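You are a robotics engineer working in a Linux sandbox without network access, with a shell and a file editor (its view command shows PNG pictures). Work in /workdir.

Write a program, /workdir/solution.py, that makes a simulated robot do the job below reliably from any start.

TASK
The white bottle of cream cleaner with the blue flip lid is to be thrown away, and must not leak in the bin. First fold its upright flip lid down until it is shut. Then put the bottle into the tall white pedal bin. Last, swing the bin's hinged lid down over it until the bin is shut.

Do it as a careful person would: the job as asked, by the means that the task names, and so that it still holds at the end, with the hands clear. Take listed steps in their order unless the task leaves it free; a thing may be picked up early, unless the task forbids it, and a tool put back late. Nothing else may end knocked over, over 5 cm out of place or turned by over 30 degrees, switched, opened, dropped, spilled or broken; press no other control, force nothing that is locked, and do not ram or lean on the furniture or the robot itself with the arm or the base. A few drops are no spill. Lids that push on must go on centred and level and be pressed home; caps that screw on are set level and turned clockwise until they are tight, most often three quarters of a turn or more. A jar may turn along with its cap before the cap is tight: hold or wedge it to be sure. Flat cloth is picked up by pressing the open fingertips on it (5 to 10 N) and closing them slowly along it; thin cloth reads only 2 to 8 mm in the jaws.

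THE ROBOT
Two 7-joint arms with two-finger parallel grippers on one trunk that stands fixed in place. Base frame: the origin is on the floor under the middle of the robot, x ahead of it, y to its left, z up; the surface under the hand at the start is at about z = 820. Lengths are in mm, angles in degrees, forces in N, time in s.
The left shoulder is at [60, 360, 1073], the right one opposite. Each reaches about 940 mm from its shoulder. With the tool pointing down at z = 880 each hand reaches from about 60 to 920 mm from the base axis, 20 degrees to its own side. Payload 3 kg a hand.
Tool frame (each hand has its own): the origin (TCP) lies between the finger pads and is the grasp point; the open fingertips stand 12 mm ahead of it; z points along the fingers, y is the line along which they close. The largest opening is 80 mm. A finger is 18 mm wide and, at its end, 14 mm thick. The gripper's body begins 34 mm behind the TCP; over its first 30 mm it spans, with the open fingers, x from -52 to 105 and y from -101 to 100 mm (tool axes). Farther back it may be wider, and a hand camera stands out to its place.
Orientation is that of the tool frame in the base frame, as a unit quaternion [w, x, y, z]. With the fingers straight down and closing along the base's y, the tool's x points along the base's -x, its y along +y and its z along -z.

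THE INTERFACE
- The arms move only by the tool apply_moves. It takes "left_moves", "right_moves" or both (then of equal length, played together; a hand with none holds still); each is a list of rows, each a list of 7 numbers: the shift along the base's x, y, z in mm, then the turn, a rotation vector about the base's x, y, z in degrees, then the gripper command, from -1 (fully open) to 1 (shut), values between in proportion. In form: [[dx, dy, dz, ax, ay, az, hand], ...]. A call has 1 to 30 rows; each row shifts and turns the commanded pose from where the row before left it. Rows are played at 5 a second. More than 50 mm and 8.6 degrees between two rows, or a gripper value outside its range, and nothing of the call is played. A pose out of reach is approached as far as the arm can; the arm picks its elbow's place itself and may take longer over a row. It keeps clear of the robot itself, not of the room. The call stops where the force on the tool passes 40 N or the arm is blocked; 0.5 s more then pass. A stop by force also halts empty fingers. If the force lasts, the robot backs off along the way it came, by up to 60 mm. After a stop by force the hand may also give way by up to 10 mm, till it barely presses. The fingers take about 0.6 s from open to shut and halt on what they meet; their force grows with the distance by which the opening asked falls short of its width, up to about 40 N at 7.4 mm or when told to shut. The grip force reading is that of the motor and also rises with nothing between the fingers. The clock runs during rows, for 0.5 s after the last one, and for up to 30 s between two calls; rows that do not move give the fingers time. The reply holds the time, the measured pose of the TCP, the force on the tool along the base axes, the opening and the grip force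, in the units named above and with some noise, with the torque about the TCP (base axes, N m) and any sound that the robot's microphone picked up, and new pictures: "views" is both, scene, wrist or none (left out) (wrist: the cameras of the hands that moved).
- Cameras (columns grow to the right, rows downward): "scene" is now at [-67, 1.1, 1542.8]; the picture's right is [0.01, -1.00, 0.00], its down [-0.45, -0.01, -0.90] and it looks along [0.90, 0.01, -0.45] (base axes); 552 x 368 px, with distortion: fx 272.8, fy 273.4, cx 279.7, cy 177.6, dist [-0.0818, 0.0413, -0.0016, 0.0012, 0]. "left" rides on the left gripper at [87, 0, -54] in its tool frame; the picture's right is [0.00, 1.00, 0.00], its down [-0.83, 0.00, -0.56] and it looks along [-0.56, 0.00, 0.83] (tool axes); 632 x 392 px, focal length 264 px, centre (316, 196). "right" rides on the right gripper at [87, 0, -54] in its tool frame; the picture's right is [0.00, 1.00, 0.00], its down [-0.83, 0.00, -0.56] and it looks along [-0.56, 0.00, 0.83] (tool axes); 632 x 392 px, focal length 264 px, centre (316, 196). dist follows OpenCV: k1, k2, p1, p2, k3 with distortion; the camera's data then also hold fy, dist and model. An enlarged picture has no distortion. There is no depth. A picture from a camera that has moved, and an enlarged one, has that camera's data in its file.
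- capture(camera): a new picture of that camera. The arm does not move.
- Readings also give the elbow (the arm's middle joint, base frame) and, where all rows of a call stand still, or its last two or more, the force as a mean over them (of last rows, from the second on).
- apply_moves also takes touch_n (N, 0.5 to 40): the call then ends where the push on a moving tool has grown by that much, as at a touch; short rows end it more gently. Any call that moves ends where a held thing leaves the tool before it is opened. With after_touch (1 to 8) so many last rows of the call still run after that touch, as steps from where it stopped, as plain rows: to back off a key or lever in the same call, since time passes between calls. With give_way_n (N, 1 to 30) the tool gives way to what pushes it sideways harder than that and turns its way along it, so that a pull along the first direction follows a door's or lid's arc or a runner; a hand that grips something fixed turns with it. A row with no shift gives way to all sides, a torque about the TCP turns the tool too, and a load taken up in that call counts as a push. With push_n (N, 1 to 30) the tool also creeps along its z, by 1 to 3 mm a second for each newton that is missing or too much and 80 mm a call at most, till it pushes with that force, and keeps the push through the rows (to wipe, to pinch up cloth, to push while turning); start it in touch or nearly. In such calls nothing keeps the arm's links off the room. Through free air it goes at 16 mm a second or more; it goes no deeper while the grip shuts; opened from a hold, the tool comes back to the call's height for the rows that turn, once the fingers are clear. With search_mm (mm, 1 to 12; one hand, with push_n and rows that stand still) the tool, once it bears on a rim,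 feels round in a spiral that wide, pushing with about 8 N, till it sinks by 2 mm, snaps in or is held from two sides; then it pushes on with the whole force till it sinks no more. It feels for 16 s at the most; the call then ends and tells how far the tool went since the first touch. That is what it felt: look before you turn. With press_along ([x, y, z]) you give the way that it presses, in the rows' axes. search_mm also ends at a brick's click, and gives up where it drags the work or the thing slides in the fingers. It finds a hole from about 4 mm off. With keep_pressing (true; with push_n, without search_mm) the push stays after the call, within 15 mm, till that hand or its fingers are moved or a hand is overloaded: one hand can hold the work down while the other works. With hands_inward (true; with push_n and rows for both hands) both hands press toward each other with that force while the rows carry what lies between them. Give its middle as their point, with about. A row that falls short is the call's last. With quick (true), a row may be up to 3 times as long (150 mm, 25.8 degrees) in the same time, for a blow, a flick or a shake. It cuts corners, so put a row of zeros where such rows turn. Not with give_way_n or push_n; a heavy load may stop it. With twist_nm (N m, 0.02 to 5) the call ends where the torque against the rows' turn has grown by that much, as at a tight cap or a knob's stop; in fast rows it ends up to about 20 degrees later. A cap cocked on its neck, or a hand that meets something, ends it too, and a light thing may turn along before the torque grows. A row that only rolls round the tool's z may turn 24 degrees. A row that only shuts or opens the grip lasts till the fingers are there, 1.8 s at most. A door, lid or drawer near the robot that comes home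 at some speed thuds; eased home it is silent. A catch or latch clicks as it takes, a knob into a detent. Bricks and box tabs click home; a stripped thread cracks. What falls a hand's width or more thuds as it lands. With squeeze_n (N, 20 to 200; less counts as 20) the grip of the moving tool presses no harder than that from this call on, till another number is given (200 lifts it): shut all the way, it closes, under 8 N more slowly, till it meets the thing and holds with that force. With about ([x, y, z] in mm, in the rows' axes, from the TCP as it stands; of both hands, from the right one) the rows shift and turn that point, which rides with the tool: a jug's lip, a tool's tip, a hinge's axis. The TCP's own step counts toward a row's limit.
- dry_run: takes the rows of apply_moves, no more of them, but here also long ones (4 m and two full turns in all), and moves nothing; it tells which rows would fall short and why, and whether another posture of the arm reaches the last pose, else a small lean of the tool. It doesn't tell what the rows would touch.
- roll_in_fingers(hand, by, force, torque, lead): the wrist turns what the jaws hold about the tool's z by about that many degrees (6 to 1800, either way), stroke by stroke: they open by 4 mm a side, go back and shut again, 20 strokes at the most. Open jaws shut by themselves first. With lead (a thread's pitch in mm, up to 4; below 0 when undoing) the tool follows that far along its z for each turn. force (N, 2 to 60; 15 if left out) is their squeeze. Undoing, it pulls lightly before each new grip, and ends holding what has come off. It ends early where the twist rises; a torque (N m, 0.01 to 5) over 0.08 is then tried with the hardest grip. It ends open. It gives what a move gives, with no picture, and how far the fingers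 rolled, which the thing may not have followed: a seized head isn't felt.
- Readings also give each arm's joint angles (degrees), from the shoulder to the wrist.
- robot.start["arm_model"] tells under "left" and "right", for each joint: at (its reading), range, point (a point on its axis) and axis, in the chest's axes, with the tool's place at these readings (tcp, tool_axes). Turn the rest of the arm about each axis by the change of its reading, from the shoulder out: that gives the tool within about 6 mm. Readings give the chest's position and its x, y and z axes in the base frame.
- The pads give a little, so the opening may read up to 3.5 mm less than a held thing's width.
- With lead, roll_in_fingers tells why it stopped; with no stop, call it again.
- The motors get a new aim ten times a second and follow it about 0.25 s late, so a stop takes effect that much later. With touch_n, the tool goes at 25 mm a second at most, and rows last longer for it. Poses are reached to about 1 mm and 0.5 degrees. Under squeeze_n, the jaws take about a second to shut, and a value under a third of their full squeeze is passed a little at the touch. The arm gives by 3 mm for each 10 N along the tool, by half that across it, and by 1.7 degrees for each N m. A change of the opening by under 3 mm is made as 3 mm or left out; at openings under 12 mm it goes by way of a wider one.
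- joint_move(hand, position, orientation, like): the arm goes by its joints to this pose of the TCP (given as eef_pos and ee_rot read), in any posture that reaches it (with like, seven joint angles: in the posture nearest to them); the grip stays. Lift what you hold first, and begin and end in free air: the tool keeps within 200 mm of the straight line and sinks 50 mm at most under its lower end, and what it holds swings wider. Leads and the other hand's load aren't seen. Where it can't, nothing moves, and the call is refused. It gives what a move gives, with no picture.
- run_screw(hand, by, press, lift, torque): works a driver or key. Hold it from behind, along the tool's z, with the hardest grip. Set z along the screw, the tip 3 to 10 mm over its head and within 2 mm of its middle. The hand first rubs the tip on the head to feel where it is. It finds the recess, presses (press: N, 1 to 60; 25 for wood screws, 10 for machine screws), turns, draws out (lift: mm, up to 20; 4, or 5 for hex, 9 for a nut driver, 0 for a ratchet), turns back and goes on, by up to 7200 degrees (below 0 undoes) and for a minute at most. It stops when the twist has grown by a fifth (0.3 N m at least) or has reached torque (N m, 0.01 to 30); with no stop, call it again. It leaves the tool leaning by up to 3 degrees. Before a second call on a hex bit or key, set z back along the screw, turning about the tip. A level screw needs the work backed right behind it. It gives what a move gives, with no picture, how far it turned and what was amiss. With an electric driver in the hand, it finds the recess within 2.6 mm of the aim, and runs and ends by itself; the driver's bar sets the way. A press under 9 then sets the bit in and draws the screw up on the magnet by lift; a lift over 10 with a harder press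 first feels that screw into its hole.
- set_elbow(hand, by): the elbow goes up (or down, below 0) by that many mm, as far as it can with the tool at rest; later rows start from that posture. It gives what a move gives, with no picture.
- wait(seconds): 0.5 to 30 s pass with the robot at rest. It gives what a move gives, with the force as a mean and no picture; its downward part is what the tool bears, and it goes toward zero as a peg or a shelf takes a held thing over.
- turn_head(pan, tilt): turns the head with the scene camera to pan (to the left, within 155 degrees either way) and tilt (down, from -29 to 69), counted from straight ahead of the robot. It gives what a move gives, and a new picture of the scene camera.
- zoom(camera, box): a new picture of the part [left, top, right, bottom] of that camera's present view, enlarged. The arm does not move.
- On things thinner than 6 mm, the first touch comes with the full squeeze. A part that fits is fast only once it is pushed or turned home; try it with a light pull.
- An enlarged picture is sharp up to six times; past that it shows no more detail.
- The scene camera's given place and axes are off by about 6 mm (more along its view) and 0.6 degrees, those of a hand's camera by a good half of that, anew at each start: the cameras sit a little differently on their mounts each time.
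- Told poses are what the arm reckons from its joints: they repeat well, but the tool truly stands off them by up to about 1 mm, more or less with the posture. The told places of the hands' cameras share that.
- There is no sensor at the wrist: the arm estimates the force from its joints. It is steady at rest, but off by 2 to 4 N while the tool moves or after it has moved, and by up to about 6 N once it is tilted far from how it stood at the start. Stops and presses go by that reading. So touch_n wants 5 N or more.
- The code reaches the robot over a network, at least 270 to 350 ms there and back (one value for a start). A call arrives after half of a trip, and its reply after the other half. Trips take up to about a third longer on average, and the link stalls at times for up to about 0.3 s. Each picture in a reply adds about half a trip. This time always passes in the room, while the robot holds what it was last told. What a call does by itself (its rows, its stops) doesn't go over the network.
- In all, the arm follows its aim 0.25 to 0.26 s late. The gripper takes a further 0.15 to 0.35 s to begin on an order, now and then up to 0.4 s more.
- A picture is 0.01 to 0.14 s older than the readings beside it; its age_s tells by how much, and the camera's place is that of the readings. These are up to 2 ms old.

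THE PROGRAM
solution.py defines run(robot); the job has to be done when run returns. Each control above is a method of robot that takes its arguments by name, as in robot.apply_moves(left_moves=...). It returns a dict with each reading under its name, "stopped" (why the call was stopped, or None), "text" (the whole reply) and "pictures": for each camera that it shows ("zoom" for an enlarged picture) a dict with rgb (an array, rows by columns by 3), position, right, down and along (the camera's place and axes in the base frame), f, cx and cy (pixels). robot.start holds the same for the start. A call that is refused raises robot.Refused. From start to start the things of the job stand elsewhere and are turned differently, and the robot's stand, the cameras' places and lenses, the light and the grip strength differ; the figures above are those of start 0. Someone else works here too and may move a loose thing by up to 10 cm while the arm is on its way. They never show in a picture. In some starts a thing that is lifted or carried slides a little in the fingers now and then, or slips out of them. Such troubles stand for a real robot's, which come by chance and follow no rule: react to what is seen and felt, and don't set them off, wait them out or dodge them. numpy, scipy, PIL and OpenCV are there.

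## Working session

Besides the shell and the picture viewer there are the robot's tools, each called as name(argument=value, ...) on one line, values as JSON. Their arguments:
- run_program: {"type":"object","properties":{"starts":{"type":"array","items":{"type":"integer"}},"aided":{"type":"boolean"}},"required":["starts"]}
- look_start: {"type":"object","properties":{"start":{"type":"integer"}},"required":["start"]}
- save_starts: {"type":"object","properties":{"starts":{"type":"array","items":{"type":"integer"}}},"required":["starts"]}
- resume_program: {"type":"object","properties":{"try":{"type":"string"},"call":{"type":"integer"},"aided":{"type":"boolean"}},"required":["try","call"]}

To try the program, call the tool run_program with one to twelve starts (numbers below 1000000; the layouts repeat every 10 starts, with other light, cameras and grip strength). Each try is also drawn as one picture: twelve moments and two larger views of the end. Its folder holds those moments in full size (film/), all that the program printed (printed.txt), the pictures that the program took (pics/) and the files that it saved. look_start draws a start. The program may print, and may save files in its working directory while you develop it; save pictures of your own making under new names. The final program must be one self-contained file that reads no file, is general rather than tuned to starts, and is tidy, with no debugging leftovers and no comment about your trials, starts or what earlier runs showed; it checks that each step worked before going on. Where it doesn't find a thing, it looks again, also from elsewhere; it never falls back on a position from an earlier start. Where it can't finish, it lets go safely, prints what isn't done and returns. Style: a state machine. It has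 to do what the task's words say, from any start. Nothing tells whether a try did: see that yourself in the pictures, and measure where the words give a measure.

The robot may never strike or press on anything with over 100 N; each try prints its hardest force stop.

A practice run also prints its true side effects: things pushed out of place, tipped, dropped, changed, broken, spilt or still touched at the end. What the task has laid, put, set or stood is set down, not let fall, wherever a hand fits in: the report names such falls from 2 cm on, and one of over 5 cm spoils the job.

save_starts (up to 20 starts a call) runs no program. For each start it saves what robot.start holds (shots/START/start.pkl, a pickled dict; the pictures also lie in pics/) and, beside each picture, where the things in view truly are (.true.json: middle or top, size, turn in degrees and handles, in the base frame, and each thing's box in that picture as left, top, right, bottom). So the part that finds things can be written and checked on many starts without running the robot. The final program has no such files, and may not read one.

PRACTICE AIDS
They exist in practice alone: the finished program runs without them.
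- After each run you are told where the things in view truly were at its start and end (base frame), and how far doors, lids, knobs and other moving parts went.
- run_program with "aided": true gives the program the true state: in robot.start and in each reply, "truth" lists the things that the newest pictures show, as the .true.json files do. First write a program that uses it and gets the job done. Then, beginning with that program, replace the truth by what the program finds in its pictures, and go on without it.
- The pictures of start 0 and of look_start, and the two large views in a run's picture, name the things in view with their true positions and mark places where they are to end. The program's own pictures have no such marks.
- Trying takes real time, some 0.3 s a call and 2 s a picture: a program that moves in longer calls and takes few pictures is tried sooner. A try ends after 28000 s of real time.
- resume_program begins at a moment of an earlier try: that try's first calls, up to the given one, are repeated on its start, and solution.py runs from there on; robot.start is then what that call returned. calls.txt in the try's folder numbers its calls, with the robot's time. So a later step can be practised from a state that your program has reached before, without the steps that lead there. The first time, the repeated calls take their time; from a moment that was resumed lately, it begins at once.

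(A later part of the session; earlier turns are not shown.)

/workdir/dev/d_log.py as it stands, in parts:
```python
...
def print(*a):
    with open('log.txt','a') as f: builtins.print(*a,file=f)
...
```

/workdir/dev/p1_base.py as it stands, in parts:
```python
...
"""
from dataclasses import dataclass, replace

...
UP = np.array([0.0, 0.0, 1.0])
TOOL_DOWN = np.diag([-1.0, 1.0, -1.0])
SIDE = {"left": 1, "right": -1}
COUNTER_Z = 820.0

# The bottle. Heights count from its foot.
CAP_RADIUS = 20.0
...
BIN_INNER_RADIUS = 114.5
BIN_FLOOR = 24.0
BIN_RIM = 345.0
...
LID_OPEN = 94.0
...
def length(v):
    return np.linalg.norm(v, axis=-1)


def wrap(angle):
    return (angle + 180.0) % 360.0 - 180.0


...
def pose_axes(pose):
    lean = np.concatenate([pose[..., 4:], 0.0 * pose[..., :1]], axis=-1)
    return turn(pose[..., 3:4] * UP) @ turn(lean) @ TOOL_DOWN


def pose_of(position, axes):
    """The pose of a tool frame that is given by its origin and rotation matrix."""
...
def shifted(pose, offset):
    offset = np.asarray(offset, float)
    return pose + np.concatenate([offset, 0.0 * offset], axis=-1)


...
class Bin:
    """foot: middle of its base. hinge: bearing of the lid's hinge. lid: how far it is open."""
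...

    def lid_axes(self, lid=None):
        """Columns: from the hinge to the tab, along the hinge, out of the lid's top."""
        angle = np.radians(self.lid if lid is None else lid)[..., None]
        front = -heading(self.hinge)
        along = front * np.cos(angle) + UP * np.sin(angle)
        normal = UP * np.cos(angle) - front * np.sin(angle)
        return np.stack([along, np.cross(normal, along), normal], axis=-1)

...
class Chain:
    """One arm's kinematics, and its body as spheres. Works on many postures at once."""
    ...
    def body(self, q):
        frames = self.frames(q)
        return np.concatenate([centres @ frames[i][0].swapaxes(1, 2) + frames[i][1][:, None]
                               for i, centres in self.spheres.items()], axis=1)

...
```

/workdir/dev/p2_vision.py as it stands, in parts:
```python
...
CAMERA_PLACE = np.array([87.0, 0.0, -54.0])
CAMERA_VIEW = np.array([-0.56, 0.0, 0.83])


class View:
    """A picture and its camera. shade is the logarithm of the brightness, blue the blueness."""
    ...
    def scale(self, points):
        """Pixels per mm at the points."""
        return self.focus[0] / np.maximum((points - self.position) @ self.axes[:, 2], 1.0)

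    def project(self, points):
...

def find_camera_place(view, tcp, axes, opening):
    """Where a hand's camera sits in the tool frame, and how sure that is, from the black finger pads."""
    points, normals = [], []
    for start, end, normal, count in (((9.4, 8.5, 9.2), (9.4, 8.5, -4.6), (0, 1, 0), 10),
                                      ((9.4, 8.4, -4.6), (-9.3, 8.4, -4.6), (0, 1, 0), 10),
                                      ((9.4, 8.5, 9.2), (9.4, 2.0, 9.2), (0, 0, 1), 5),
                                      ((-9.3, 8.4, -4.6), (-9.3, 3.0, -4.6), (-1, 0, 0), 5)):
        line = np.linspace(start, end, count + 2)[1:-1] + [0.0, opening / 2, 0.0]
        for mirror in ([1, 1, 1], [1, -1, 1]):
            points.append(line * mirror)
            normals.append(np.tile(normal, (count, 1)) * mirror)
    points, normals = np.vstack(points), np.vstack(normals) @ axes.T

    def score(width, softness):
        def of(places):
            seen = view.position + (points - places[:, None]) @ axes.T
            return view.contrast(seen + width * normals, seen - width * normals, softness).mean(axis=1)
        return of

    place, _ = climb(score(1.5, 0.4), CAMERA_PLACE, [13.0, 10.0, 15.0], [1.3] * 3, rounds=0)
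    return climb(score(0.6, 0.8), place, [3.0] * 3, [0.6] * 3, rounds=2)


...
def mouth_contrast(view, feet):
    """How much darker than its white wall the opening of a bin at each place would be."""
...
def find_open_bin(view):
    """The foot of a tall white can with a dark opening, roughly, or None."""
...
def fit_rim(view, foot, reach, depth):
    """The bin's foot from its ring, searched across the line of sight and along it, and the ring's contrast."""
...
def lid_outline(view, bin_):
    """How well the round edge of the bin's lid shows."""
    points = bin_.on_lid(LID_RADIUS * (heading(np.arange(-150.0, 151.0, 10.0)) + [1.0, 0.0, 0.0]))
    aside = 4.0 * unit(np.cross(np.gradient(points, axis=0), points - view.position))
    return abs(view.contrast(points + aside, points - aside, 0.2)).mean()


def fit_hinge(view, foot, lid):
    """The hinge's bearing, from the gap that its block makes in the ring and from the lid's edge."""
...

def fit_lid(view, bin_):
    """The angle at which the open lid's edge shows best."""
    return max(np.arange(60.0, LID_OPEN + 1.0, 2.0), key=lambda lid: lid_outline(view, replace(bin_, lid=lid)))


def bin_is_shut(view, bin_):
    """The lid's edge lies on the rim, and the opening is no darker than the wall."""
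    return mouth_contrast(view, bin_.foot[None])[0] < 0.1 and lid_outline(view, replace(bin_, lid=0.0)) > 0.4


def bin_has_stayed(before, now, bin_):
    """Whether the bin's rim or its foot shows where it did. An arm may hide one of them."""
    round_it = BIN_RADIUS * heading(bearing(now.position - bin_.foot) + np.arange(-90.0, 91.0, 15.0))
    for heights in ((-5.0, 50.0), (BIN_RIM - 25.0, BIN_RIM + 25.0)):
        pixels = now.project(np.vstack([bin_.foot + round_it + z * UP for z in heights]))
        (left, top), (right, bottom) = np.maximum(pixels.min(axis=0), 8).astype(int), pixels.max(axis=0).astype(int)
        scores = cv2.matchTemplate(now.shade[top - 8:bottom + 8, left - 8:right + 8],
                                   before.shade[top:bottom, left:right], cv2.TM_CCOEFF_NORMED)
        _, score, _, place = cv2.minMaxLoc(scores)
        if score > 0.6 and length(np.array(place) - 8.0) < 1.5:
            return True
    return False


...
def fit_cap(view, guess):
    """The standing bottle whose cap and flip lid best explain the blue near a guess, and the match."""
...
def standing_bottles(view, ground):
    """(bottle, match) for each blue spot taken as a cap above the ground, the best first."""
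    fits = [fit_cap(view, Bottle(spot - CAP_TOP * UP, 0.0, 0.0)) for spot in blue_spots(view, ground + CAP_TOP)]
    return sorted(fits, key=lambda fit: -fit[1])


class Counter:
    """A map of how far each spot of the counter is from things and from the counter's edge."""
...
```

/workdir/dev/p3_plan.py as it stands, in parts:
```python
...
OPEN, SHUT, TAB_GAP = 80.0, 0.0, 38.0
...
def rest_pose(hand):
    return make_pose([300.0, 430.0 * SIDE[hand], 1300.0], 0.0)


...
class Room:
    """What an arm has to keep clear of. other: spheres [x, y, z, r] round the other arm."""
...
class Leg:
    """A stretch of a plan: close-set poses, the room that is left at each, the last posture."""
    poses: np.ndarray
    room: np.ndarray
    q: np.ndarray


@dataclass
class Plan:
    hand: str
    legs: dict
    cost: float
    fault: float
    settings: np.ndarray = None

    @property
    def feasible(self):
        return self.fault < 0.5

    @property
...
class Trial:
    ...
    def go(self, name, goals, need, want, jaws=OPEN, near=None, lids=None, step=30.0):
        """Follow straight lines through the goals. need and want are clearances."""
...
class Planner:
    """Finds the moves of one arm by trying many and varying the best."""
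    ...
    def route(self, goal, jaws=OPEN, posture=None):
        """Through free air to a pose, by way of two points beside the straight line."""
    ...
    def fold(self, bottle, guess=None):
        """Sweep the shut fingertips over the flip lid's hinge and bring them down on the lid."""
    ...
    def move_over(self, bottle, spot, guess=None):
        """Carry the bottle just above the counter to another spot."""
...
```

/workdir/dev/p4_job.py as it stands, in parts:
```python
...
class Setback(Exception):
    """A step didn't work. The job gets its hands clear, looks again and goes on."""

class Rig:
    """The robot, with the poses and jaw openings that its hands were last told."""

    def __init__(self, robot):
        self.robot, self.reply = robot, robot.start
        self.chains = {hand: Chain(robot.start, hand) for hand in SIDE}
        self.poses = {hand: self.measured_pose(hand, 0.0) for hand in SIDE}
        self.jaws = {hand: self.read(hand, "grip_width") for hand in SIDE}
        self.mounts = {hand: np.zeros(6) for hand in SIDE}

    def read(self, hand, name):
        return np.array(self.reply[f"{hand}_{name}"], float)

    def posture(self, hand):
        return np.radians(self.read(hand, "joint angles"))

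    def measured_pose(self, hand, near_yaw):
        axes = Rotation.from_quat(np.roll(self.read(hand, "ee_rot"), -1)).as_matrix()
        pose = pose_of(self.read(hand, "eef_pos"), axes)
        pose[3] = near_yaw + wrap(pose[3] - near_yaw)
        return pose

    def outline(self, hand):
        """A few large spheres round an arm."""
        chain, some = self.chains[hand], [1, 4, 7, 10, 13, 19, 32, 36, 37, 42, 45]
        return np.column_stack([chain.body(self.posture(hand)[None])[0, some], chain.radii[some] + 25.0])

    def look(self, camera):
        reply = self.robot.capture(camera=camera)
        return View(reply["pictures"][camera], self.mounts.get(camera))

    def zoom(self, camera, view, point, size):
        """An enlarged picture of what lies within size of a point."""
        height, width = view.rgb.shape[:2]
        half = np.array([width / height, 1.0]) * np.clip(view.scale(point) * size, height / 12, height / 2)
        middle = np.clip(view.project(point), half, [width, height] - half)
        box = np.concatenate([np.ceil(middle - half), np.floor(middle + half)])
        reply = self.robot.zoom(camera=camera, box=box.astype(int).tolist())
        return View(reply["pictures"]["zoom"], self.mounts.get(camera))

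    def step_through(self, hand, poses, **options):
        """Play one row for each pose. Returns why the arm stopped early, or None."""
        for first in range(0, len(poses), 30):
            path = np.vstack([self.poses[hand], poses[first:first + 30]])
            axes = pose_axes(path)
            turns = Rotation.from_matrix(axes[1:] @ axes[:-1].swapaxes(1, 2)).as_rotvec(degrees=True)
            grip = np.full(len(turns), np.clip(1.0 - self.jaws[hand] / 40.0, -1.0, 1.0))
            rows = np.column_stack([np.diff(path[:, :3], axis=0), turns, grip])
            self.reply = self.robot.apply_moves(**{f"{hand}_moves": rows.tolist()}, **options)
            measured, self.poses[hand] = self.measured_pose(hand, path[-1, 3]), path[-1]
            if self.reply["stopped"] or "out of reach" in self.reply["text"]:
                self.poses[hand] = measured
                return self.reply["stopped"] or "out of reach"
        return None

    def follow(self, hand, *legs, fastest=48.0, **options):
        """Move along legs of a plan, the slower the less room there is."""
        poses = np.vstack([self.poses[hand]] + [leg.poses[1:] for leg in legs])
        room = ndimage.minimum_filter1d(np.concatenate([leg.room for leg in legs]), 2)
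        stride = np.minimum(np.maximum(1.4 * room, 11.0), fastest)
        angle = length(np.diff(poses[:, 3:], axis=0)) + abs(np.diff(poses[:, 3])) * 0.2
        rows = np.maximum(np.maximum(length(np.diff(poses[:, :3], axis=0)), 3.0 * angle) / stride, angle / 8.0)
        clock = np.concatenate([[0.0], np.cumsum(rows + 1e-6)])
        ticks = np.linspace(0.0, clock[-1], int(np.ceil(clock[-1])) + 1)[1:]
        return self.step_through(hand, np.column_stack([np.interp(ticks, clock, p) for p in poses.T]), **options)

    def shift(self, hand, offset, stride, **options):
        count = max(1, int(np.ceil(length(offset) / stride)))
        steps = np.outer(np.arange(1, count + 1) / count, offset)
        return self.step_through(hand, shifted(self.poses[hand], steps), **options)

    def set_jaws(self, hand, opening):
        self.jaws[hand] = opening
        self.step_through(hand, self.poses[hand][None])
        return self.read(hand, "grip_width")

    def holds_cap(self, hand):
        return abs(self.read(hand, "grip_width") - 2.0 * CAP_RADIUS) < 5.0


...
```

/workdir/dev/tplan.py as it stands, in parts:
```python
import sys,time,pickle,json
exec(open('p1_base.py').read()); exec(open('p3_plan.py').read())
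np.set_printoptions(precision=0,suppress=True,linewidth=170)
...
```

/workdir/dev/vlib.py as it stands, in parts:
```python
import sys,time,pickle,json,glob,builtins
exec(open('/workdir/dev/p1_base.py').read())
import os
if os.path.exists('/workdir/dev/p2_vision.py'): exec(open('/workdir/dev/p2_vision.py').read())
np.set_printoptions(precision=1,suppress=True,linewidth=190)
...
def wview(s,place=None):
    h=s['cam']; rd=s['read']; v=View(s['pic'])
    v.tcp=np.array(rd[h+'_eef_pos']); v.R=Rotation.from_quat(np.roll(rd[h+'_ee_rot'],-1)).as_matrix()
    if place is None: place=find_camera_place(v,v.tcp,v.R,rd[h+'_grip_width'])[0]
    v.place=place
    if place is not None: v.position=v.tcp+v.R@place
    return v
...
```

View /workdir/m.png

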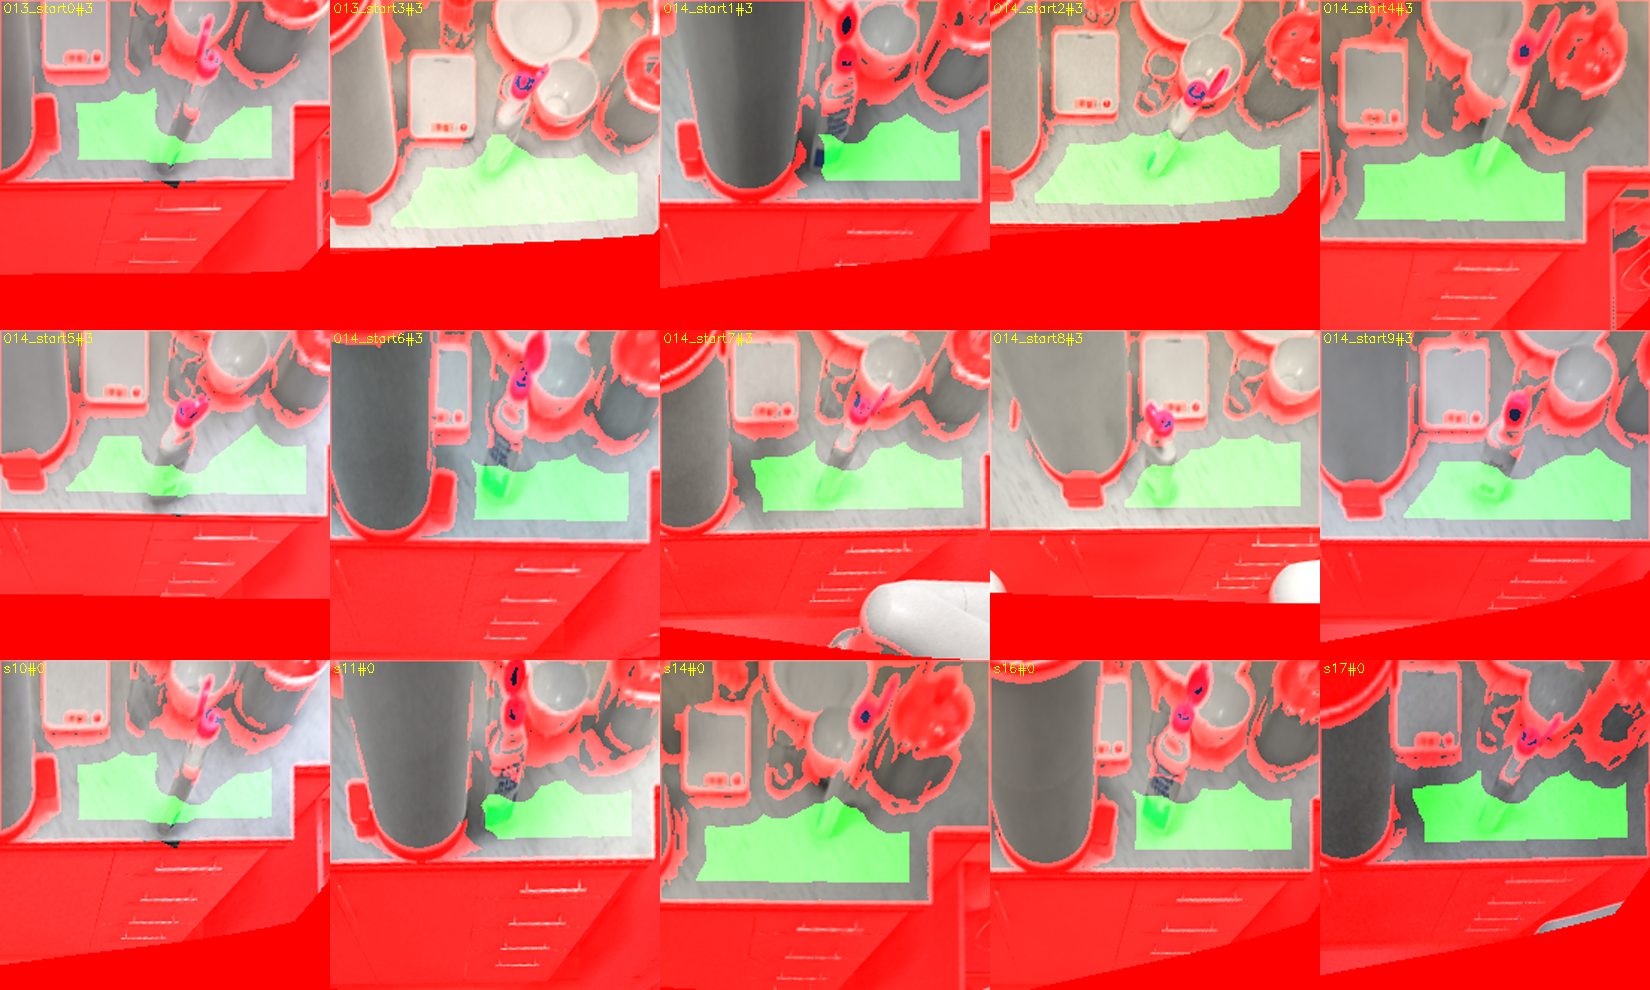

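```bash
cd /workdir/dev; cp p4_job.py p4_old.py; python3 - <<'E'
s=open('p2_vision.py').read()
i=s.index('def fit_lid'); j=s.index('def bin_has_stayed')
s=s[:i]+'''def fit_lid(view, bin_):
    """How far the lid is open. Left to itself it either stands near its stop or lies on the rim."""
    angles = np.arange(LID_OPEN, 60.0, -4.0)
    outlines = [lid_outline(view, replace(bin_, lid=lid)) for lid in angles]
    covered = mouth_contrast(view, bin_.foot[None])[0] < 0.1
    if covered and lid_outline(view, replace(bin_, lid=0.0)) > max(0.35, *outlines):
        return 0.0
    return angles[np.argmax(outlines - 0.02 * (LID_OPEN - angles).clip(0.0, 8.0))]


'''+s[j:]
open('p2_vision.py','w').write(s)

s=open('p4_old.py').read()
head=s[:s.index('class Rig:')]
open('p4_job.py','w').write(head+'''class Rig:
    """The robot, with the poses and jaw openings that its hands were last told."""

    def __init__(self, robot):
        self.robot, self.reply = robot, robot.start
        self.chains = {hand: Chain(robot.start, hand) for hand in SIDE}
        self.poses = {hand: self.measured_pose(hand, 0.0) for hand in SIDE}
        self.jaws = {hand: self.read(hand, "grip_width") for hand in SIDE}
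        self.head_error = np.zeros(3)
        self.camera_places = {hand: (CAMERA_PLACE, 0.5) for hand in SIDE}
        for hand in SIDE:
            self.view_of(hand, robot.start["pictures"][hand], calibrate=True)

    def read(self, hand, name):
        return np.array(self.reply[f"{hand}_{name}"], float)

    def posture(self, hand):
        return np.radians(self.read(hand, "joint angles"))

    def tool_axes(self, hand):
        return Rotation.from_quat(np.roll(self.read(hand, "ee_rot"), -1)).as_matrix()

    def measured_pose(self, hand, near_yaw):
        pose = pose_of(self.read(hand, "eef_pos"), self.tool_axes(hand))
        pose[3] = near_yaw + wrap(pose[3] - near_yaw)
        return pose

    def outline(self, hand):
        """A few large spheres round an arm."""
        chain, some = self.chains[hand], [1, 4, 7, 10, 13, 19, 32, 36, 37, 42, 45]
        return np.column_stack([chain.body(self.posture(hand)[None])[0, some], chain.radii[some] + 50.0])

    def view_of(self, camera, picture, calibrate=False):
        """A picture with its camera's place put right."""
        view = View(picture)
        if camera == "scene":
            view.position -= self.head_error
            return view
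        tcp, axes, opening = self.read(camera, "eef_pos"), self.tool_axes(camera), self.read(camera, "grip_width")
        if calibrate and opening > OPEN - 5.0:
            fits = self.camera_places[camera], find_camera_place(view, axes, opening)
            self.camera_places[camera] = max(fits, key=lambda fit: fit[1])
        view.position = tcp + axes @ self.camera_places[camera][0]
        return view

    def look(self, camera):
        return self.view_of(camera, self.robot.capture(camera=camera)["pictures"][camera], calibrate=True)

    def look_around(self):
        """Yields the head's view, and for as long as it is asked, views with the head turned."""
        yield self.look("scene")
        for pan, tilt in ((-25, 38), (25, 38), (0, 55), self.robot.start["head pan, tilt"]):
            self.reply = self.robot.turn_head(pan=pan, tilt=tilt)
            yield self.view_of("scene", self.reply["pictures"]["scene"])

    def zoom(self, view, point, size):
        """An enlarged picture of what lies within size of a point in the head's view."""
        height, width = view.rgb.shape[:2]
        half = np.array([width / height, 1.0]) * np.clip(view.scale(point) * size, height / 12, height / 2)
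        middle = np.clip(view.project(point), half, [width, height] - half)
        box = np.concatenate([np.ceil(middle - half), np.floor(middle + half)])
        return self.view_of("scene", self.robot.zoom(camera="scene", box=box.astype(int).tolist())["pictures"]["zoom"])

    def step_through(self, hand, poses, **options):
        """Play one row for each pose. Returns why the arm stopped early, or None."""
        for first in range(0, len(poses), 30):
            path = np.vstack([self.poses[hand], poses[first:first + 30]])
            axes = pose_axes(path)
            turns = Rotation.from_matrix(axes[1:] @ axes[:-1].swapaxes(1, 2)).as_rotvec(degrees=True)
            grip = np.full(len(turns), np.clip(1.0 - self.jaws[hand] / 40.0, -1.0, 1.0))
            rows = np.column_stack([np.diff(path[:, :3], axis=0), turns, grip])
            self.reply = self.robot.apply_moves(**{f"{hand}_moves": rows.tolist()}, **options)
            measured, self.poses[hand] = self.measured_pose(hand, path[-1, 3]), path[-1]
            if self.reply["stopped"] or "out of reach" in self.reply["text"]:
                self.poses[hand] = measured
                return self.reply["stopped"] or "out of reach"
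        return None

    def follow(self, hand, leg, fastest=48.0):
        """Move along a leg of a plan, the slower the less room there is."""
        poses = np.vstack([self.poses[hand], leg.poses[1:]])
        stride = np.minimum(np.maximum(1.4 * ndimage.minimum_filter1d(leg.room, 2), 11.0), fastest)
        angle = length(np.diff(poses[:, 3:], axis=0)) + abs(np.diff(poses[:, 3])) * 0.2
        rows = np.maximum(np.maximum(length(np.diff(poses[:, :3], axis=0)), 3.0 * angle) / stride, angle / 8.0)
        clock = np.concatenate([[0.0], np.cumsum(rows + 1e-6)])
        ticks = np.linspace(0.0, clock[-1], int(np.ceil(clock[-1])) + 1)[1:]
        return self.step_through(hand, np.column_stack([np.interp(ticks, clock, p) for p in poses.T]))

    def shift(self, hand, offset, stride, **options):
        count = max(1, int(np.ceil(length(offset) / stride)))
        steps = np.outer(np.arange(1, count + 1) / count, offset)
        return self.step_through(hand, shifted(self.poses[hand], steps), **options)

    def set_jaws(self, hand, opening):
        self.jaws[hand] = opening
        self.step_through(hand, self.poses[hand][None])

    def is_holding(self, hand):
        return self.jaws[hand] == SHUT and self.read(hand, "grip_width") > 2.0 * CAP_RADIUS - 8.0


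class Job:
    """The state machine. Each state is a method that returns the next state."""

    MAX_STATES = 120
    MAX_SETBACKS = 14

    def __init__(self, robot):
        self.rig, self.rng = Rig(robot), np.random.default_rng(0)
        self.bin = self.bottle = self.counter = self.scene = None
        self.resting = {}
        self.bin_in_scene = self.carry_plan = self.spot = None

    def run(self):
        state, setbacks = self.draw_back, 0
        for _ in range(self.MAX_STATES):
            try:
                state = state()
            except (Setback, self.rig.robot.Refused) as trouble:
                print(f"Setback in {state.__name__}: {trouble}")
                setbacks += 1
                state = self.get_clear if setbacks < self.MAX_SETBACKS else None
            if state is None:
                break
        self.finish()

    def finish(self):
        steps = {"the flip lid is not shut": self.bottle and self.bottle.flip < FLIP_SHUT,
                 "the bottle is not in the bin": self.bottle and self.bin.holds(self.bottle.foot),
                 "the bin is not shut": self.bin and self.bin.lid == 0.0}
        missing = [step for step, done in steps.items() if not done]
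        if missing and self.bin:
            with suppress(Setback, self.rig.robot.Refused):
                self.get_clear()
        print("Not done: " + "; ".join(missing) if missing else "Done.")

    # ---- Getting about ----

    def planner(self, hand):
        """A planner for a hand, which counts on the other one being at rest."""
        return Planner(hand, self.rig.chains[hand], self.rig.posture(hand), self.rig.poses[hand],
                       Room(self.bin, self.bottle, self.resting[OTHER[hand]]), self.rng)

    def best_hand(self, make_plan, point, good):
        """The plan of the hand that is nearer to a point if it is good, else the better one."""
        plans = []
        for hand in sorted(SIDE, key=lambda hand: length(self.rig.chains[hand].shoulder - point)):
            plans.append(make_plan(self.planner(hand)))
            if plans[-1].rank < good:
                break
        return min(plans, key=lambda plan: plan.rank)

    def play(self, plan, name, **options):
        trouble = self.rig.follow(plan.hand, plan.legs[name], **options)
        if trouble:
            raise Setback(trouble)

    def travel(self, hand, goal, posture=None):
        if length(goal - self.rig.poses[hand]) < 0.5:
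            return
        planner = self.planner(hand)
        planner.room.other = self.rig.outline(OTHER[hand])
        for _ in range(3):
            plan = planner.route(goal, self.rig.jaws[hand], posture)
            if plan.feasible:
                return self.play(plan, "route")
        raise Setback(f"no free way for the {hand} hand")

    def rest(self, hand):
        self.travel(hand, rest_pose(hand))
        self.resting[hand] = self.rig.outline(hand)

    def go_to_start(self, plan):
        if not plan.feasible:
            raise Setback("no hand can reach")
        self.rest(OTHER[plan.hand])
        self.travel(plan.hand, plan.legs["start"].poses[-1], plan.legs["start"].q)

    # ---- Handling the bottle ----

    def look_at_bottle(self, hand):
        """Measure the bottle with the hand's camera. Returns how far it is from where it was thought."""
        fits = standing_bottles(self.rig.look(hand), self.bottle.foot[2])
        if not fits or fits[0][1] < GOOD_MATCH:
            raise Setback("the bottle isn't where it was")
        before, self.bottle = self.bottle, fits[0][0]
        moved = length(self.bottle.foot - before.foot)
        if self.bottle.flip < FLIP_SHUT and moved < 25.0:
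            self.bottle.facing = before.facing
        return moved

    def hover_over_bottle(self, plan, make_plan):
        """Go to a plan's start, look at the bottle from there, and plan anew for what is seen."""
        for _ in range(4):
            self.go_to_start(plan)
            moved = self.look_at_bottle(plan.hand)
            plan = make_plan(self.planner(plan.hand), plan.settings)
            if moved < 25.0 and length(plan.legs["start"].poses[-1] - self.rig.poses[plan.hand]) < 40.0:
                break
        self.go_to_start(plan)
        return plan

    def carry(self, plan, *names):
        """Take the bottle by its cap, carry it along the legs and stand it there, or else put it back."""
        hand, way = plan.hand, Leg.joined([plan.legs[name] for name in names])
        self.play(plan, "reach", fastest=22.0)
        self.rig.set_jaws(hand, SHUT)
        if abs(self.rig.read(hand, "grip_width") - 2.0 * CAP_RADIUS) > 3.0:
            raise Setback("the jaws missed the cap")
        trouble = self.set_down(hand, way)
        if trouble:
            self.set_down(hand, way.back_from(self.rig.poses[hand]))
            raise Setback(trouble)
        self.play(plan, "leave", fastest=30.0)

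    def set_down(self, hand, way):
        """Follow a way, feel for the ground at its end and let go. Returns why it was not reached."""
        end = way.poses[-1]
        poses = np.maximum(way.poses, [-np.inf, -np.inf, end[2] + 10.0, -np.inf, -np.inf, -np.inf])
        trouble = self.rig.follow(hand, replace(way, poses=poses))
        for _ in range(3):
            rest = end[:3] - self.rig.poses[hand][:3]
            if not self.rig.is_holding(hand):
                raise Setback("the bottle slipped out")
            if length(rest[:2]) > 15.0 or rest[2] < -100.0:
                return trouble
            self.rig.shift(hand, (rest[2] - 6.0) * UP, 2.5, touch_n=6.0)
            if self.rig.is_holding(hand) and self.rig.poses[hand][2] < end[2] + 35.0:
                return self.rig.set_jaws(hand, OPEN)
        return "something is in the way"

    # ---- The states ----

    def draw_back(self):
        """Both hands come back from the counter, out of the head camera's sight."""
        for hand in SIDE:
            start, self.rig.jaws[hand] = self.rig.poses[hand], OPEN
            count = int(length(rest_pose(hand) - start) / 45.0) + 1
            self.rig.step_through(hand, np.linspace(start, rest_pose(hand), count + 1)[1:])
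            self.resting[hand] = self.rig.outline(hand)
        return self.find_bin

    def find_bin(self):
        for view in self.rig.look_around():
            if self.bin and fit_lid(view, self.bin) == 0.0:
                self.bin.lid = 0.0
                return None
            foot = find_open_bin(view)
            if foot is not None:
                view = self.rig.zoom(view, foot + 400.0 * UP, 260.0)
                foot, contrast = fit_rim(view, foot, 25.0, 70.0)
                if contrast > 0.12:
                    break
        else:
            raise Setback("no open bin is in sight")
        self.bin = Bin(foot, fit_hinge(view, foot, LID_OPEN), LID_OPEN)
        self.bin.lid = fit_lid(view, self.bin)
        self.bin_in_scene, self.bin.foot = foot, np.append(foot[:2], COUNTER_Z)
        return self.look_into_bin

    def look_into_bin(self):
        """Measure the bin from above, and see whether the bottle is in it."""
        plan = self.best_hand(Planner.view_of_bin, self.bin.foot, 25.0)
        self.go_to_start(plan)
        view = self.rig.look(plan.hand)
        foot, contrast = fit_rim(view, self.bin.foot, 50.0, 30.0)
        if contrast < 0.25:
            raise Setback("the bin isn't where it was")
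        self.bin = Bin(foot, fit_hinge(view, foot, self.bin.lid), self.bin.lid)
        if abs(foot[2] - COUNTER_Z) < 5.0:
            self.bin.foot = np.append(foot[:2], COUNTER_Z)
        if self.bin_in_scene is not None and length(self.bin_in_scene - foot) < 40.0:
            self.rig.head_error += self.bin_in_scene - self.bin.foot
        self.bin_in_scene = None
        for bottle, match in standing_bottles(view, self.bin.foot[2] + BIN_FLOOR):
            if match > GOOD_MATCH and self.bin.holds(bottle.foot):
                self.bottle = bottle
                return self.shut_bin if bottle.flip < FLIP_SHUT else self.fold_flip_lid
        self.rest(plan.hand)
        return self.find_bottle

    def find_bottle(self):
        for view in self.rig.look_around():
            for guess, _ in standing_bottles(view, self.bin.foot[2])[:3]:
                bottle, match = fit_cap(self.rig.zoom(view, guess.cap, 120.0), guess)
                if match > GOOD_MATCH:
                    self.bottle, self.scene, self.counter = bottle, view, Counter(view, bottle)
                    return self.choose_hand if bottle.flip < FLIP_SHUT else self.fold_flip_lid
        raise Setback("the bottle is not in sight")

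    def fold_flip_lid(self):
        plan = self.best_hand(lambda planner: planner.fold(self.bottle), self.bottle.foot, 20.0)
        plan = self.hover_over_bottle(plan, lambda planner, guess: planner.fold(self.bottle, guess))
        hand, shut = plan.hand, plan.legs["press"].poses[-1]
        self.rig.set_jaws(hand, SHUT)
        self.play(plan, "reach", fastest=22.0)
        self.play(plan, "sweep", fastest=7.0)
        self.rig.shift(hand, shut[:3] - 4.0 * UP - self.rig.poses[hand][:3], 1.5, touch_n=12.0)
        home = "click" in self.rig.reply["text"] or self.rig.read(hand, "eef_pos")[2] < shut[2] + 1.0
        self.play(plan, "leave", fastest=30.0)
        self.rig.set_jaws(hand, OPEN)
        self.look_at_bottle(hand)
        if not home or self.bottle.flip > FLIP_SHUT:
            self.bottle.flip = max(self.bottle.flip, FLIP_SHUT)
            raise Setback("the flip lid didn't catch")
        return self.look_into_bin if self.bin.holds(self.bottle.foot) else self.choose_hand

    def choose_hand(self):
        """Find a hand that can take the bottle into the bin, if need be from another spot."""
        self.carry_plan = direct = self.best_hand(lambda planner: planner.carry(self.bottle), self.bottle.foot, 22.0)
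        if direct.rank < 30.0:
            return self.put_in_bin
        moved = self.best_hand(lambda planner: planner.carry(self.bottle, self.counter), self.bin.foot, 22.0)
        if moved.rank + 10.0 > direct.rank:
            return self.put_in_bin
        self.carry_plan, self.spot = moved, self.bottle.foot + np.append(moved.settings[:2], 0.0)
        return self.move_bottle

    def move_bottle(self):
        plan = self.best_hand(lambda planner: planner.move_over(self.bottle, self.spot), self.bottle.foot, 20.0)
        plan = self.hover_over_bottle(plan, lambda planner, guess: planner.move_over(self.bottle, self.spot, guess))
        self.carry(plan, "lift", "lower")
        self.bottle = replace(self.bottle, foot=self.spot, facing=self.bottle.facing + plan.settings[2])
        self.look_at_bottle(plan.hand)
        self.carry_plan = self.planner(self.carry_plan.hand).carry(self.bottle, guess=self.carry_plan.settings)
        return self.put_in_bin

    def put_in_bin(self):
        plan = self.hover_over_bottle(
            self.carry_plan, lambda planner, guess: planner.carry(self.bottle, guess=guess, rounds=4))
        if self.bottle.flip > FLIP_SHUT:
            return self.fold_flip_lid
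        if not bin_has_stayed(self.scene, self.rig.look("scene"), self.bin):
            raise Setback("the bin has been moved")
        self.carry(plan, "lift", "over", "lower")
        self.bottle.foot = self.bin.foot + BIN_FLOOR * UP
        return self.look_into_bin

    def shut_bin(self):
        plan = self.best_hand(Planner.shut_bin, self.bin.pivot, 14.0)
        self.rig.jaws[plan.hand] = TAB_GAP
        self.go_to_start(plan)
        self.play(plan, "reach")
        self.play(plan, "swing", fastest=18.0)
        self.play(plan, "settle", fastest=3.0)
        self.play(plan, "leave")
        self.bin.lid = 0.0
        self.rig.jaws[plan.hand] = OPEN
        self.rest(plan.hand)
        self.bin.lid = LID_OPEN
        return self.find_bin

    def get_clear(self):
        """Let go, draw the hands away from whatever they are at and bring them to rest."""
        for hand in SIDE if self.bin else ():
            pose = self.rig.poses[hand]
            if self.rig.jaws[hand] == SHUT:
                self.rig.set_jaws(hand, OPEN)
            height = pose[2] - self.bin.foot[2] - BIN_RIM
            if self.bin.holds(pose[:3]) and height < 70.0:
                self.rig.shift(hand, (70.0 - height) * UP, 14.0)
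            elif height < -80.0 or self.rig.jaws[hand] == TAB_GAP:
                self.rig.shift(hand, -80.0 * pose_axes(pose)[:, 2], 20.0)
            self.rig.jaws[hand] = OPEN
            self.rest(hand)
        return self.find_bin


def run(robot):
    Job(robot).run()
''')
s=open('p2_vision.py').read()
s=s.replace('def find_camera_place(view, tcp, axes, opening)','def find_camera_place(view, axes, opening)')
s=s.replace('CAMERA_VIEW = np.array([-0.56, 0.0, 0.83])\n','CAMERA_VIEW = np.array([-0.56, 0.0, 0.83])\nGOOD_MATCH = 0.84\nFLIP_SHUT = 20.0\n')
open('p2_vision.py','w').write(s)
s=open('vlib.py').read().replace('find_camera_place(v,v.tcp,v.R','find_camera_place(v,v.R'); open('vlib.py','w').write(s)
s=open('p1_base.py').read()
s=s.replace('from dataclasses','from contextlib import suppress\nfrom dataclasses').replace('SIDE = {"left": 1, "right": -1}\n','SIDE = {"left": 1, "right": -1}\nOTHER = {"left": "right", "right": "left"}\n')
s=s.replace('''    def lid_axes(self, lid=None):''','''    def holds(self, point):
        return length((point - self.foot)[:2]) < BIN_INNER_RADIUS

    def lid_axes(self, lid=None):''')
open('p1_base.py','w').write(s)
s=open('p3_plan.py').read()
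s=s.replace('''    q: np.ndarray


@dataclass
class Plan:''','''    q: np.ndarray

    @staticmethod
    def joined(legs):
        return Leg(np.vstack([legs[0].poses[:1]] + [leg.poses[1:] for leg in legs]),
                   np.concatenate([leg.room for leg in legs]), legs[-1].q)

    def back_from(self, pose):
        """The way from a pose on this leg back to its beginning."""
        count = max(1, length(self.poses - pose).argmin())
        return Leg(self.poses[count::-1], self.room[:count][::-1], None)


@dataclass
class Plan:''')
open('p3_plan.py','w').write(s)
E
./mk.sh p1_base.py p2_vision.py p3_plan.py p4_job.py d_log.py; python3 -c "exec(open('/workdir/solution.py').read())" && echo ok
```

```text
ok
```

run_program(starts=[23,20], aided=true)

```text
start 23: the program ran to its end; ended at 173 s after 65 calls; force stops 0; side effects: none; picture: runs/017_start23/film.png
truly, at the start (base frame, mm): cream cleaner flip lid middle [472.0, -211.0, 1046.0], turned to 100.0 degrees (shut 0.0, open 150.0); cream cleaner middle [491.0, -191.0, 923.0], turned 137.0 degrees; pedal bin middle [500.0, 190.0, 992.0], turned -90.0 degrees; pedal bin lid middle [648.0, 190.0, 1294.0], turned to 94.0 degrees (shut 0.0, open 94.0); saucepan lid middle [632.0, -550.0, 935.0], turned 0.0 degrees; spice jar middle [875.0, 303.0, 1620.0], turned -82.0 degrees; rice cooker lid middle [883.0, 250.0, 1035.0], turned -90.0 degrees; spice jar middle [871.0, 240.0, 1620.0], turned -99.0 degrees
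truly, at the end (base frame, mm): cream cleaner flip lid middle [511.0, 211.0, 1054.0], turned to -0.0 degrees (shut 0.0, open 150.0); cream cleaner middle [511.0, 211.0, 947.0], turned -144.0 degrees; pedal bin middle [519.0, 201.0, 992.0], turned -79.0 degrees; pedal bin lid middle [518.0, 201.0, 1183.0], turned to -0.0 degrees (shut 0.0, open 94.0); measuring jug middle [400.0, 555.0, 892.0], turned -90.0 degrees
truly, parts that move: cream cleaner flip lid turns from 0 (shut) to 150 (open) degrees: 100 at the start, -0 to 100 on the way, -0 at the end; pedal bin lid turns from 0 (shut) to 94 (open) degrees: 94 at the start, -0 to 94 on the way, -0 at the end; kitchen scale tare button slides from 0 (shut) to 2 (open) mm: -0 at the start, -0 to -0 on the way, -0 at the end; pedal turns from 0 (shut) to 6 (open) degrees: -0 at the start, -0 to -0 on the way, -0 at the end; rice cooker heat dial turns from 210 (shut) to 0 (open) degrees: 210 at the start, 210 to 210 on the way, 210 at the end

start 20: the program ran to its end; ended at 129 s after 48 calls; force stops 0; side effects: none; picture: runs/017_start20/film.png
truly, at the start (base frame, mm): cream cleaner flip lid middle [629.0, -266.0, 1046.0], turned to 100.0 degrees (shut 0.0, open 150.0); cream cleaner middle [621.0, -292.0, 923.0], turned -17.0 degrees; pedal bin middle [684.0, 177.0, 992.0], turned 5.0 degrees; pedal bin lid middle [671.0, 324.0, 1294.0], turned to 94.0 degrees (shut 0.0, open 94.0)
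truly, at the end (base frame, mm): cream cleaner flip lid middle [689.0, 178.0, 1054.0], turned to -0.0 degrees (shut 0.0, open 150.0); cream cleaner middle [689.0, 178.0, 947.0], turned -47.0 degrees; pedal bin middle [684.0, 177.0, 992.0], turned 5.0 degrees; pedal bin lid middle [684.0, 176.0, 1183.0], turned to -0.0 degrees (shut 0.0, open 94.0)
truly, parts that move: cream cleaner flip lid turns from 0 (shut) to 150 (open) degrees: 100 at the start, -0 to 100 on the way, -0 at the end; pedal bin lid turns from 0 (shut) to 94 (open) degrees: 94 at the start, -0 to 94 on the way, -0 at the end; pedal turns from 0 (shut) to 6 (open) degrees: -0 at the start, -0 to -0 on the way, -0 at the end; kitchen scale tare button slides from 0 (shut) to 2 (open) mm: -0 at the start, -0 to -0 on the way, -0 at the end; top drawer of the left unit slides from 0 (shut) to 635 (open) mm: 0 at the start, 0 to 0 on the way, 0 at the end; rice cooker heat dial turns from 210 (shut) to 0 (open) degrees: 210 at the start, 210 to 210 on the way, 210 at the end
```

```bash
cd /workdir; cut -c1-230 runs/017_start23/log.txt | sed 's/ q \[.*\]//'
```

```text
STATE draw_back
  #1 [2.5] left 7r p [ 299.8  429.9 1299.9] F [-1.9, 0.2, -0.8] w 79.9 0.0 
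        TRUTH bottle [491.0, -191.0, 923.0] tilt 0 flip 100.0 bin [500.0, 190.0] -90.0 lid 94.0
  #2 [4.8] right 7r p [ 300.2 -429.6 1299.4] F [-0.2, -0.6, -0.7] w 79.9 0.1 
STATE find_bin
  #3 capture {'camera': 'scene'}
  #4 zoom {'camera': 'scene', 'box': [86, 48, 438, 282]}
STATE look_into_bin
    plan view_of_bin left cost 10.2 fault 0.0 t 0.1 start:66 [-3, 0, 15, 235]
  #5 [8.2] left 7r p [ 481.7  190.5 1313.1] F [0.1, 1.0, -0.6] w 79.9 0.1 
  #6 capture {'camera': 'left'}
  #7 [12.5] left 7r p [ 301.1  428.5 1300. ] F [-0.4, -0.7, -0.5] w 79.9 0.1 
STATE find_bottle
  #8 capture {'camera': 'scene'}
  #9 zoom {'camera': 'scene', 'box': [343, 205, 499, 308]}
STATE fold_flip_lid
    plan fold right cost 3.4 fault 0.0 t 0.7 start:166 reach:100 sweep:87 press:81 leave:109 [43, 0, 0]
  #10 [16.7] right 8r p [ 494.3 -186.9 1132.5] F [-1.1, -0.5, -0.2] w 79.9 0.1 
  #11 capture {'camera': 'right'}
    plan fold right cost 1.1 fault 0.0 t 0.6 start:166 reach:100 sweep:87 press:81 leave:109 [43, 0, 0]
  #12 [19.0] right 1r p [ 492.5 -187.8 1132.5] F [-0.6, -0.1, 0.0] w 79.9 0.0 
  #13 [20.8] right 1r p [ 492.4 -187.9 1132.5] F [-0.6, -0.2, 0.0] w 0.0 23.8 
  #14 [22.6] right 5r p [ 449.4 -232.6 1066.8] F [1.2, -0.9, -0.1] w 0.0 23.9 
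  #15 [25.5] right 10r p [ 494.6 -184.4 1054.3] F [0.3, -0.5, 0.7] w 0.0 23.7 
        TRUTH bottle [491.0, -191.0, 923.0] tilt 0 flip 10.3 bin [500.0, 190.0] -90.0 lid 94.0
  #16 [27.9] right 8r p [ 496.8 -183.2 1046.7] F [0.1, -1.3, 6.9] w 0.0 23.9  heard: click
        TRUTH bottle [491.0, -191.0, 923.0] tilt 0 flip -0.0 bin [500.0, 190.0] -90.0 lid 94.0
  #17 [29.3] right 3r p [ 492.4 -187.7 1132.8] F [-0.3, -1.3, -1.2] w 0.0 23.2 
  #18 [31.1] right 1r p [ 492.3 -187.7 1132.7] F [-0.4, -1.2, -0.8] w 79.4 0.1 
  #19 capture {'camera': 'right'}
STATE choose_hand
    plan carry right cost 7.9 fault 0.0 t 4.8 start:152 reach:48 lift:73 over:25 lower:11 leave:11 [0, 0, 45, 7, 202, -122, -40, 37, 250, 181, 42, 55, 4, 83, 31, 119, 4, 7, 0, 4, 0]
STATE put_in_bin
  #20 [38.0] right 1r p [ 481.5 -198.6 1120.1] F [-0.1, -0.6, 0.5] w 79.4 0.0 
  #21 capture {'camera': 'right'}
    plan carry right cost 7.4 fault 0.0 t 1.9 start:152 reach:48 lift:75 over:24 lower:11 leave:11 [0, 0, 47, 7, 191, -108, -24, 36, 250, 178, 41, 54, 4, 83, 31, 116, 4, 7, 0, 4, 0]
  #22 [41.6] right 1r p [ 482.3 -198.7 1119.8] F [-0.5, 0.2, 0.8] w 79.4 0.0 
  #23 capture {'camera': 'scene'}
  #24 [43.9] right 5r p [ 490.9 -189.3 1015.9] F [-0.4, -0.6, 1.1] w 79.4 0.1 
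  #25 [45.7] right 1r p [ 490.7 -189.7 1015.8] F [0.2, -1.7, -0.3] w 39.6 31.5 
  #26 [52.5] right 30r p [ 494.2  201.3 1065. ] F [-0.4, -0.8, -7.5] w 39.6 31.1 
        TRUTH bottle [494.0, 202.0, 972.0] tilt 1 flip -0.0 bin [500.0, 190.0] -90.0 lid 94.0
  #27 [53.5] right 1r p [ 493.6  200.9 1050.5] F [0.0, 0.1, -7.1] w 39.6 31.1 
        TRUTH bottle [494.0, 201.0, 957.0] tilt 0 flip -0.0 bin [500.0, 190.0] -90.0 lid 94.0
  #28 [55.8] right 7r p [ 494.   201.  1039.9] F [-0.4, 0.7, -5.5] w 39.6 31.0 stopped in row 7 (right hand): the force on the tool changed by as much as was a
        TRUTH bottle [494.0, 201.0, 947.0] tilt 0 flip -0.0 bin [500.0, 190.0] -90.0 lid 94.0
  #29 [57.2] right 1r p [ 494.2  201.  1040.1] F [-0.1, 0.3, -0.2] w 79.4 0.1 
  #30 [60.2] right 11r p [ 498.   189.1 1233.7] F [-0.8, 0.1, -0.2] w 79.4 0.1 
STATE look_into_bin
    plan view_of_bin left cost 10.2 fault 0.0 t 0.1 start:65 [-1, -2, 15, 235]
  #31 [65.5] right 18r p [ 301.  -429.6 1299.8] F [1.0, -0.5, 0.7] w 79.4 0.1 
  #32 [67.8] left 7r p [ 492.6  191.4 1312.2] F [-0.2, -1.2, -0.5] w 79.9 0.1 
  #33 capture {'camera': 'left'}
STATE shut_bin
    plan shut_bin left cost 21.0 fault 0.0 t 1.8 start:23 reach:12 swing:7 settle:6 leave:22 [0, 53, -19, -13, 90, 32, -7]
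    plan shut_bin right cost 10.8 fault 0.0 t 1.9 start:25 reach:8 swing:8 settle:7 leave:26 [1, 83, -9, -17, 73, 12, -1]
  #34 [75.0] left 7r p [ 300.3  428.7 1299.5] F [0.1, 0.8, -2.1] w 79.9 0.0 
  #35 [80.2] right 18r p [ 646.1  108.6 1448. ] F [-3.6, 0.9, 0.4] w 38.2 0.1 
  #36 [81.7] right 3r p [ 645.9  162.7 1442. ] F [-2.7, 1.1, 0.6] w 38.2 0.0 
  #37 [88.5] right 30r p [ 378.7  171.2 1283.4] F [-3.4, 0.8, 1.8] w 38.2 0.0 
  #38 [90.5] right 6r p [ 357.2  171.9 1214.8] F [-4.4, 0.7, 1.2] w 38.2 0.0 
  #39 [94.0] right 13r p [ 353.9  172.1 1177. ] F [-2.2, 0.5, 1.1] w 38.2 0.2 
  #40 [95.2] right 2r p [ 302.5  134.4 1176.3] F [-4.8, 1.5, 1.3] w 38.2 0.0 
  #41 [98.7] right 13r p [ 297.9 -429.7 1299.8] F [-0.2, -0.3, -0.1] w 79.9 0.0 
STATE find_bin
  #42 capture {'camera': 'scene'}
  #43 zoom {'camera': 'scene', 'box': [87, 48, 438, 281]}
STATE look_into_bin
    plan view_of_bin left cost 10.2 fault 0.0 t 0.1 start:65 [-1, 0, 15, 235]
  #44 [102.2] left 7r p [ 494.3  187.7 1311.7] F [-2.4, 1.4, -1.7] w 79.9 0.0 
  #45 capture {'camera': 'left'}
STATE shut_bin
    plan shut_bin left cost 21.0 fault 0.0 t 1.7 start:24 reach:12 swing:6 settle:7 leave:22 [0, 52, -20, -11, 89, 32, -6]
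    plan shut_bin right cost 13.3 fault 0.0 t 1.4 start:29 reach:12 swing:11 settle:7 leave:8 [-1, -50, -32, -4, 3, 4, -1]
  #46 [108.9] left 7r p [ 300.4  429.1 1300.3] F [-1.6, -0.5, 1.3] w 79.9 0.0 
  #47 [113.5] right 15r p [ 647.7  120.9 1478.1] F [-1.8, -0.9, 0.4] w 38.4 0.1 
  #48 [114.9] right 2r p [ 645.7  162.6 1443.2] F [-2.1, 0.7, 0.4] w 38.4 0.0 
  #49 [120.7] right 24r p [ 357.4  187.8 1213.9] F [1.1, -2.4, 0.8] w 38.4 0.0 
        TRUTH bottle [494.0, 201.0, 947.0] tilt 0 flip -0.0 bin [500.0, 190.0] -90.0 lid 89.9
  #50 [124.2] right 13r p [ 354.9  189.  1176. ] F [0.3, -3.3, 0.9] w 38.4 0.0 
  #51 [126.6] right 4r p [ 275.1  191.4 1176.2] F [1.0, -2.1, 0.8] w 38.4 0.1 
    plan route right cost 2.7 fault 0.0 t 1.3 route:15 
  #52 [133.1] right 22r p [ 299.4 -429.8 1300.4] F [0.2, -0.6, 0.8] w 79.9 0.1 
STATE find_bin
  #53 capture {'camera': 'scene'}
  #54 zoom {'camera': 'scene', 'box': [86, 48, 436, 280]}
STATE look_into_bin
    plan view_of_bin left cost 10.2 fault 0.0 t 0.1 start:65 [-1, -1, 15, 235]
  #55 [137.5] left 7r p [ 491.4  192.6 1312.5] F [-0.7, -0.4, -0.9] w 79.9 0.1 
  #56 capture {'camera': 'left'}
STATE shut_bin
    plan shut_bin left cost 20.9 fault 0.0 t 2.4 start:24 reach:12 swing:7 settle:6 leave:22 [0, 53, -19, -15, 90, 32, -7]
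    plan shut_bin right cost 10.7 fault 0.0 t 2.4 start:25 reach:8 swing:7 settle:7 leave:26 [0, 82, -9, -12, 75, 14, -1]
  #57 [146.2] left 7r p [ 299.   430.5 1299.4] F [-0.9, -0.4, 1.1] w 79.9 0.0 
  #58 [150.7] right 18r p [ 648.7  108.8 1447.6] F [-3.2, 0.8, 0.8] w 37.9 0.0 
  #59 [152.1] right 3r p [ 648.5  162.2 1441. ] F [-3.3, -2.5, 3.6] w 37.9 0.0 
        TRUTH bottle [506.0, 208.0, 947.0] tilt 0 flip -0.0 bin [513.0, 198.0] -83.0 lid 86.5
  #60 [158.9] right 30r p [ 391.7  169.4 1306. ] F [-2.9, 1.6, 1.5] w 37.9 0.0  heard: thud
        TRUTH bottle [511.0, 211.0, 947.0] tilt 0 flip -0.0 bin [519.0, 201.0] -79.0 lid -0.0
  #61 [161.6] right 9r p [ 359.7  171.1 1213.4] F [-4.0, 0.8, 0.9] w 37.9 0.2 
  #62 [165.0] right 13r p [ 357.1  171.5 1175.3] F [-2.7, 1.2, 1.6] w 37.9 0.1 
  #63 [166.3] right 2r p [ 307.   132.5 1175.3] F [-3.7, 1.2, 1.0] w 37.9 0.0 
    plan route right cost 2.3 fault 0.0 t 1.3 route:50 
  #64 [171.9] right 13r p [ 301.4 -429.1 1299.9] F [-0.7, -1.2, 0.0] w 79.7 0.1 
STATE find_bin
  #65 capture {'camera': 'scene'}
Done.
```

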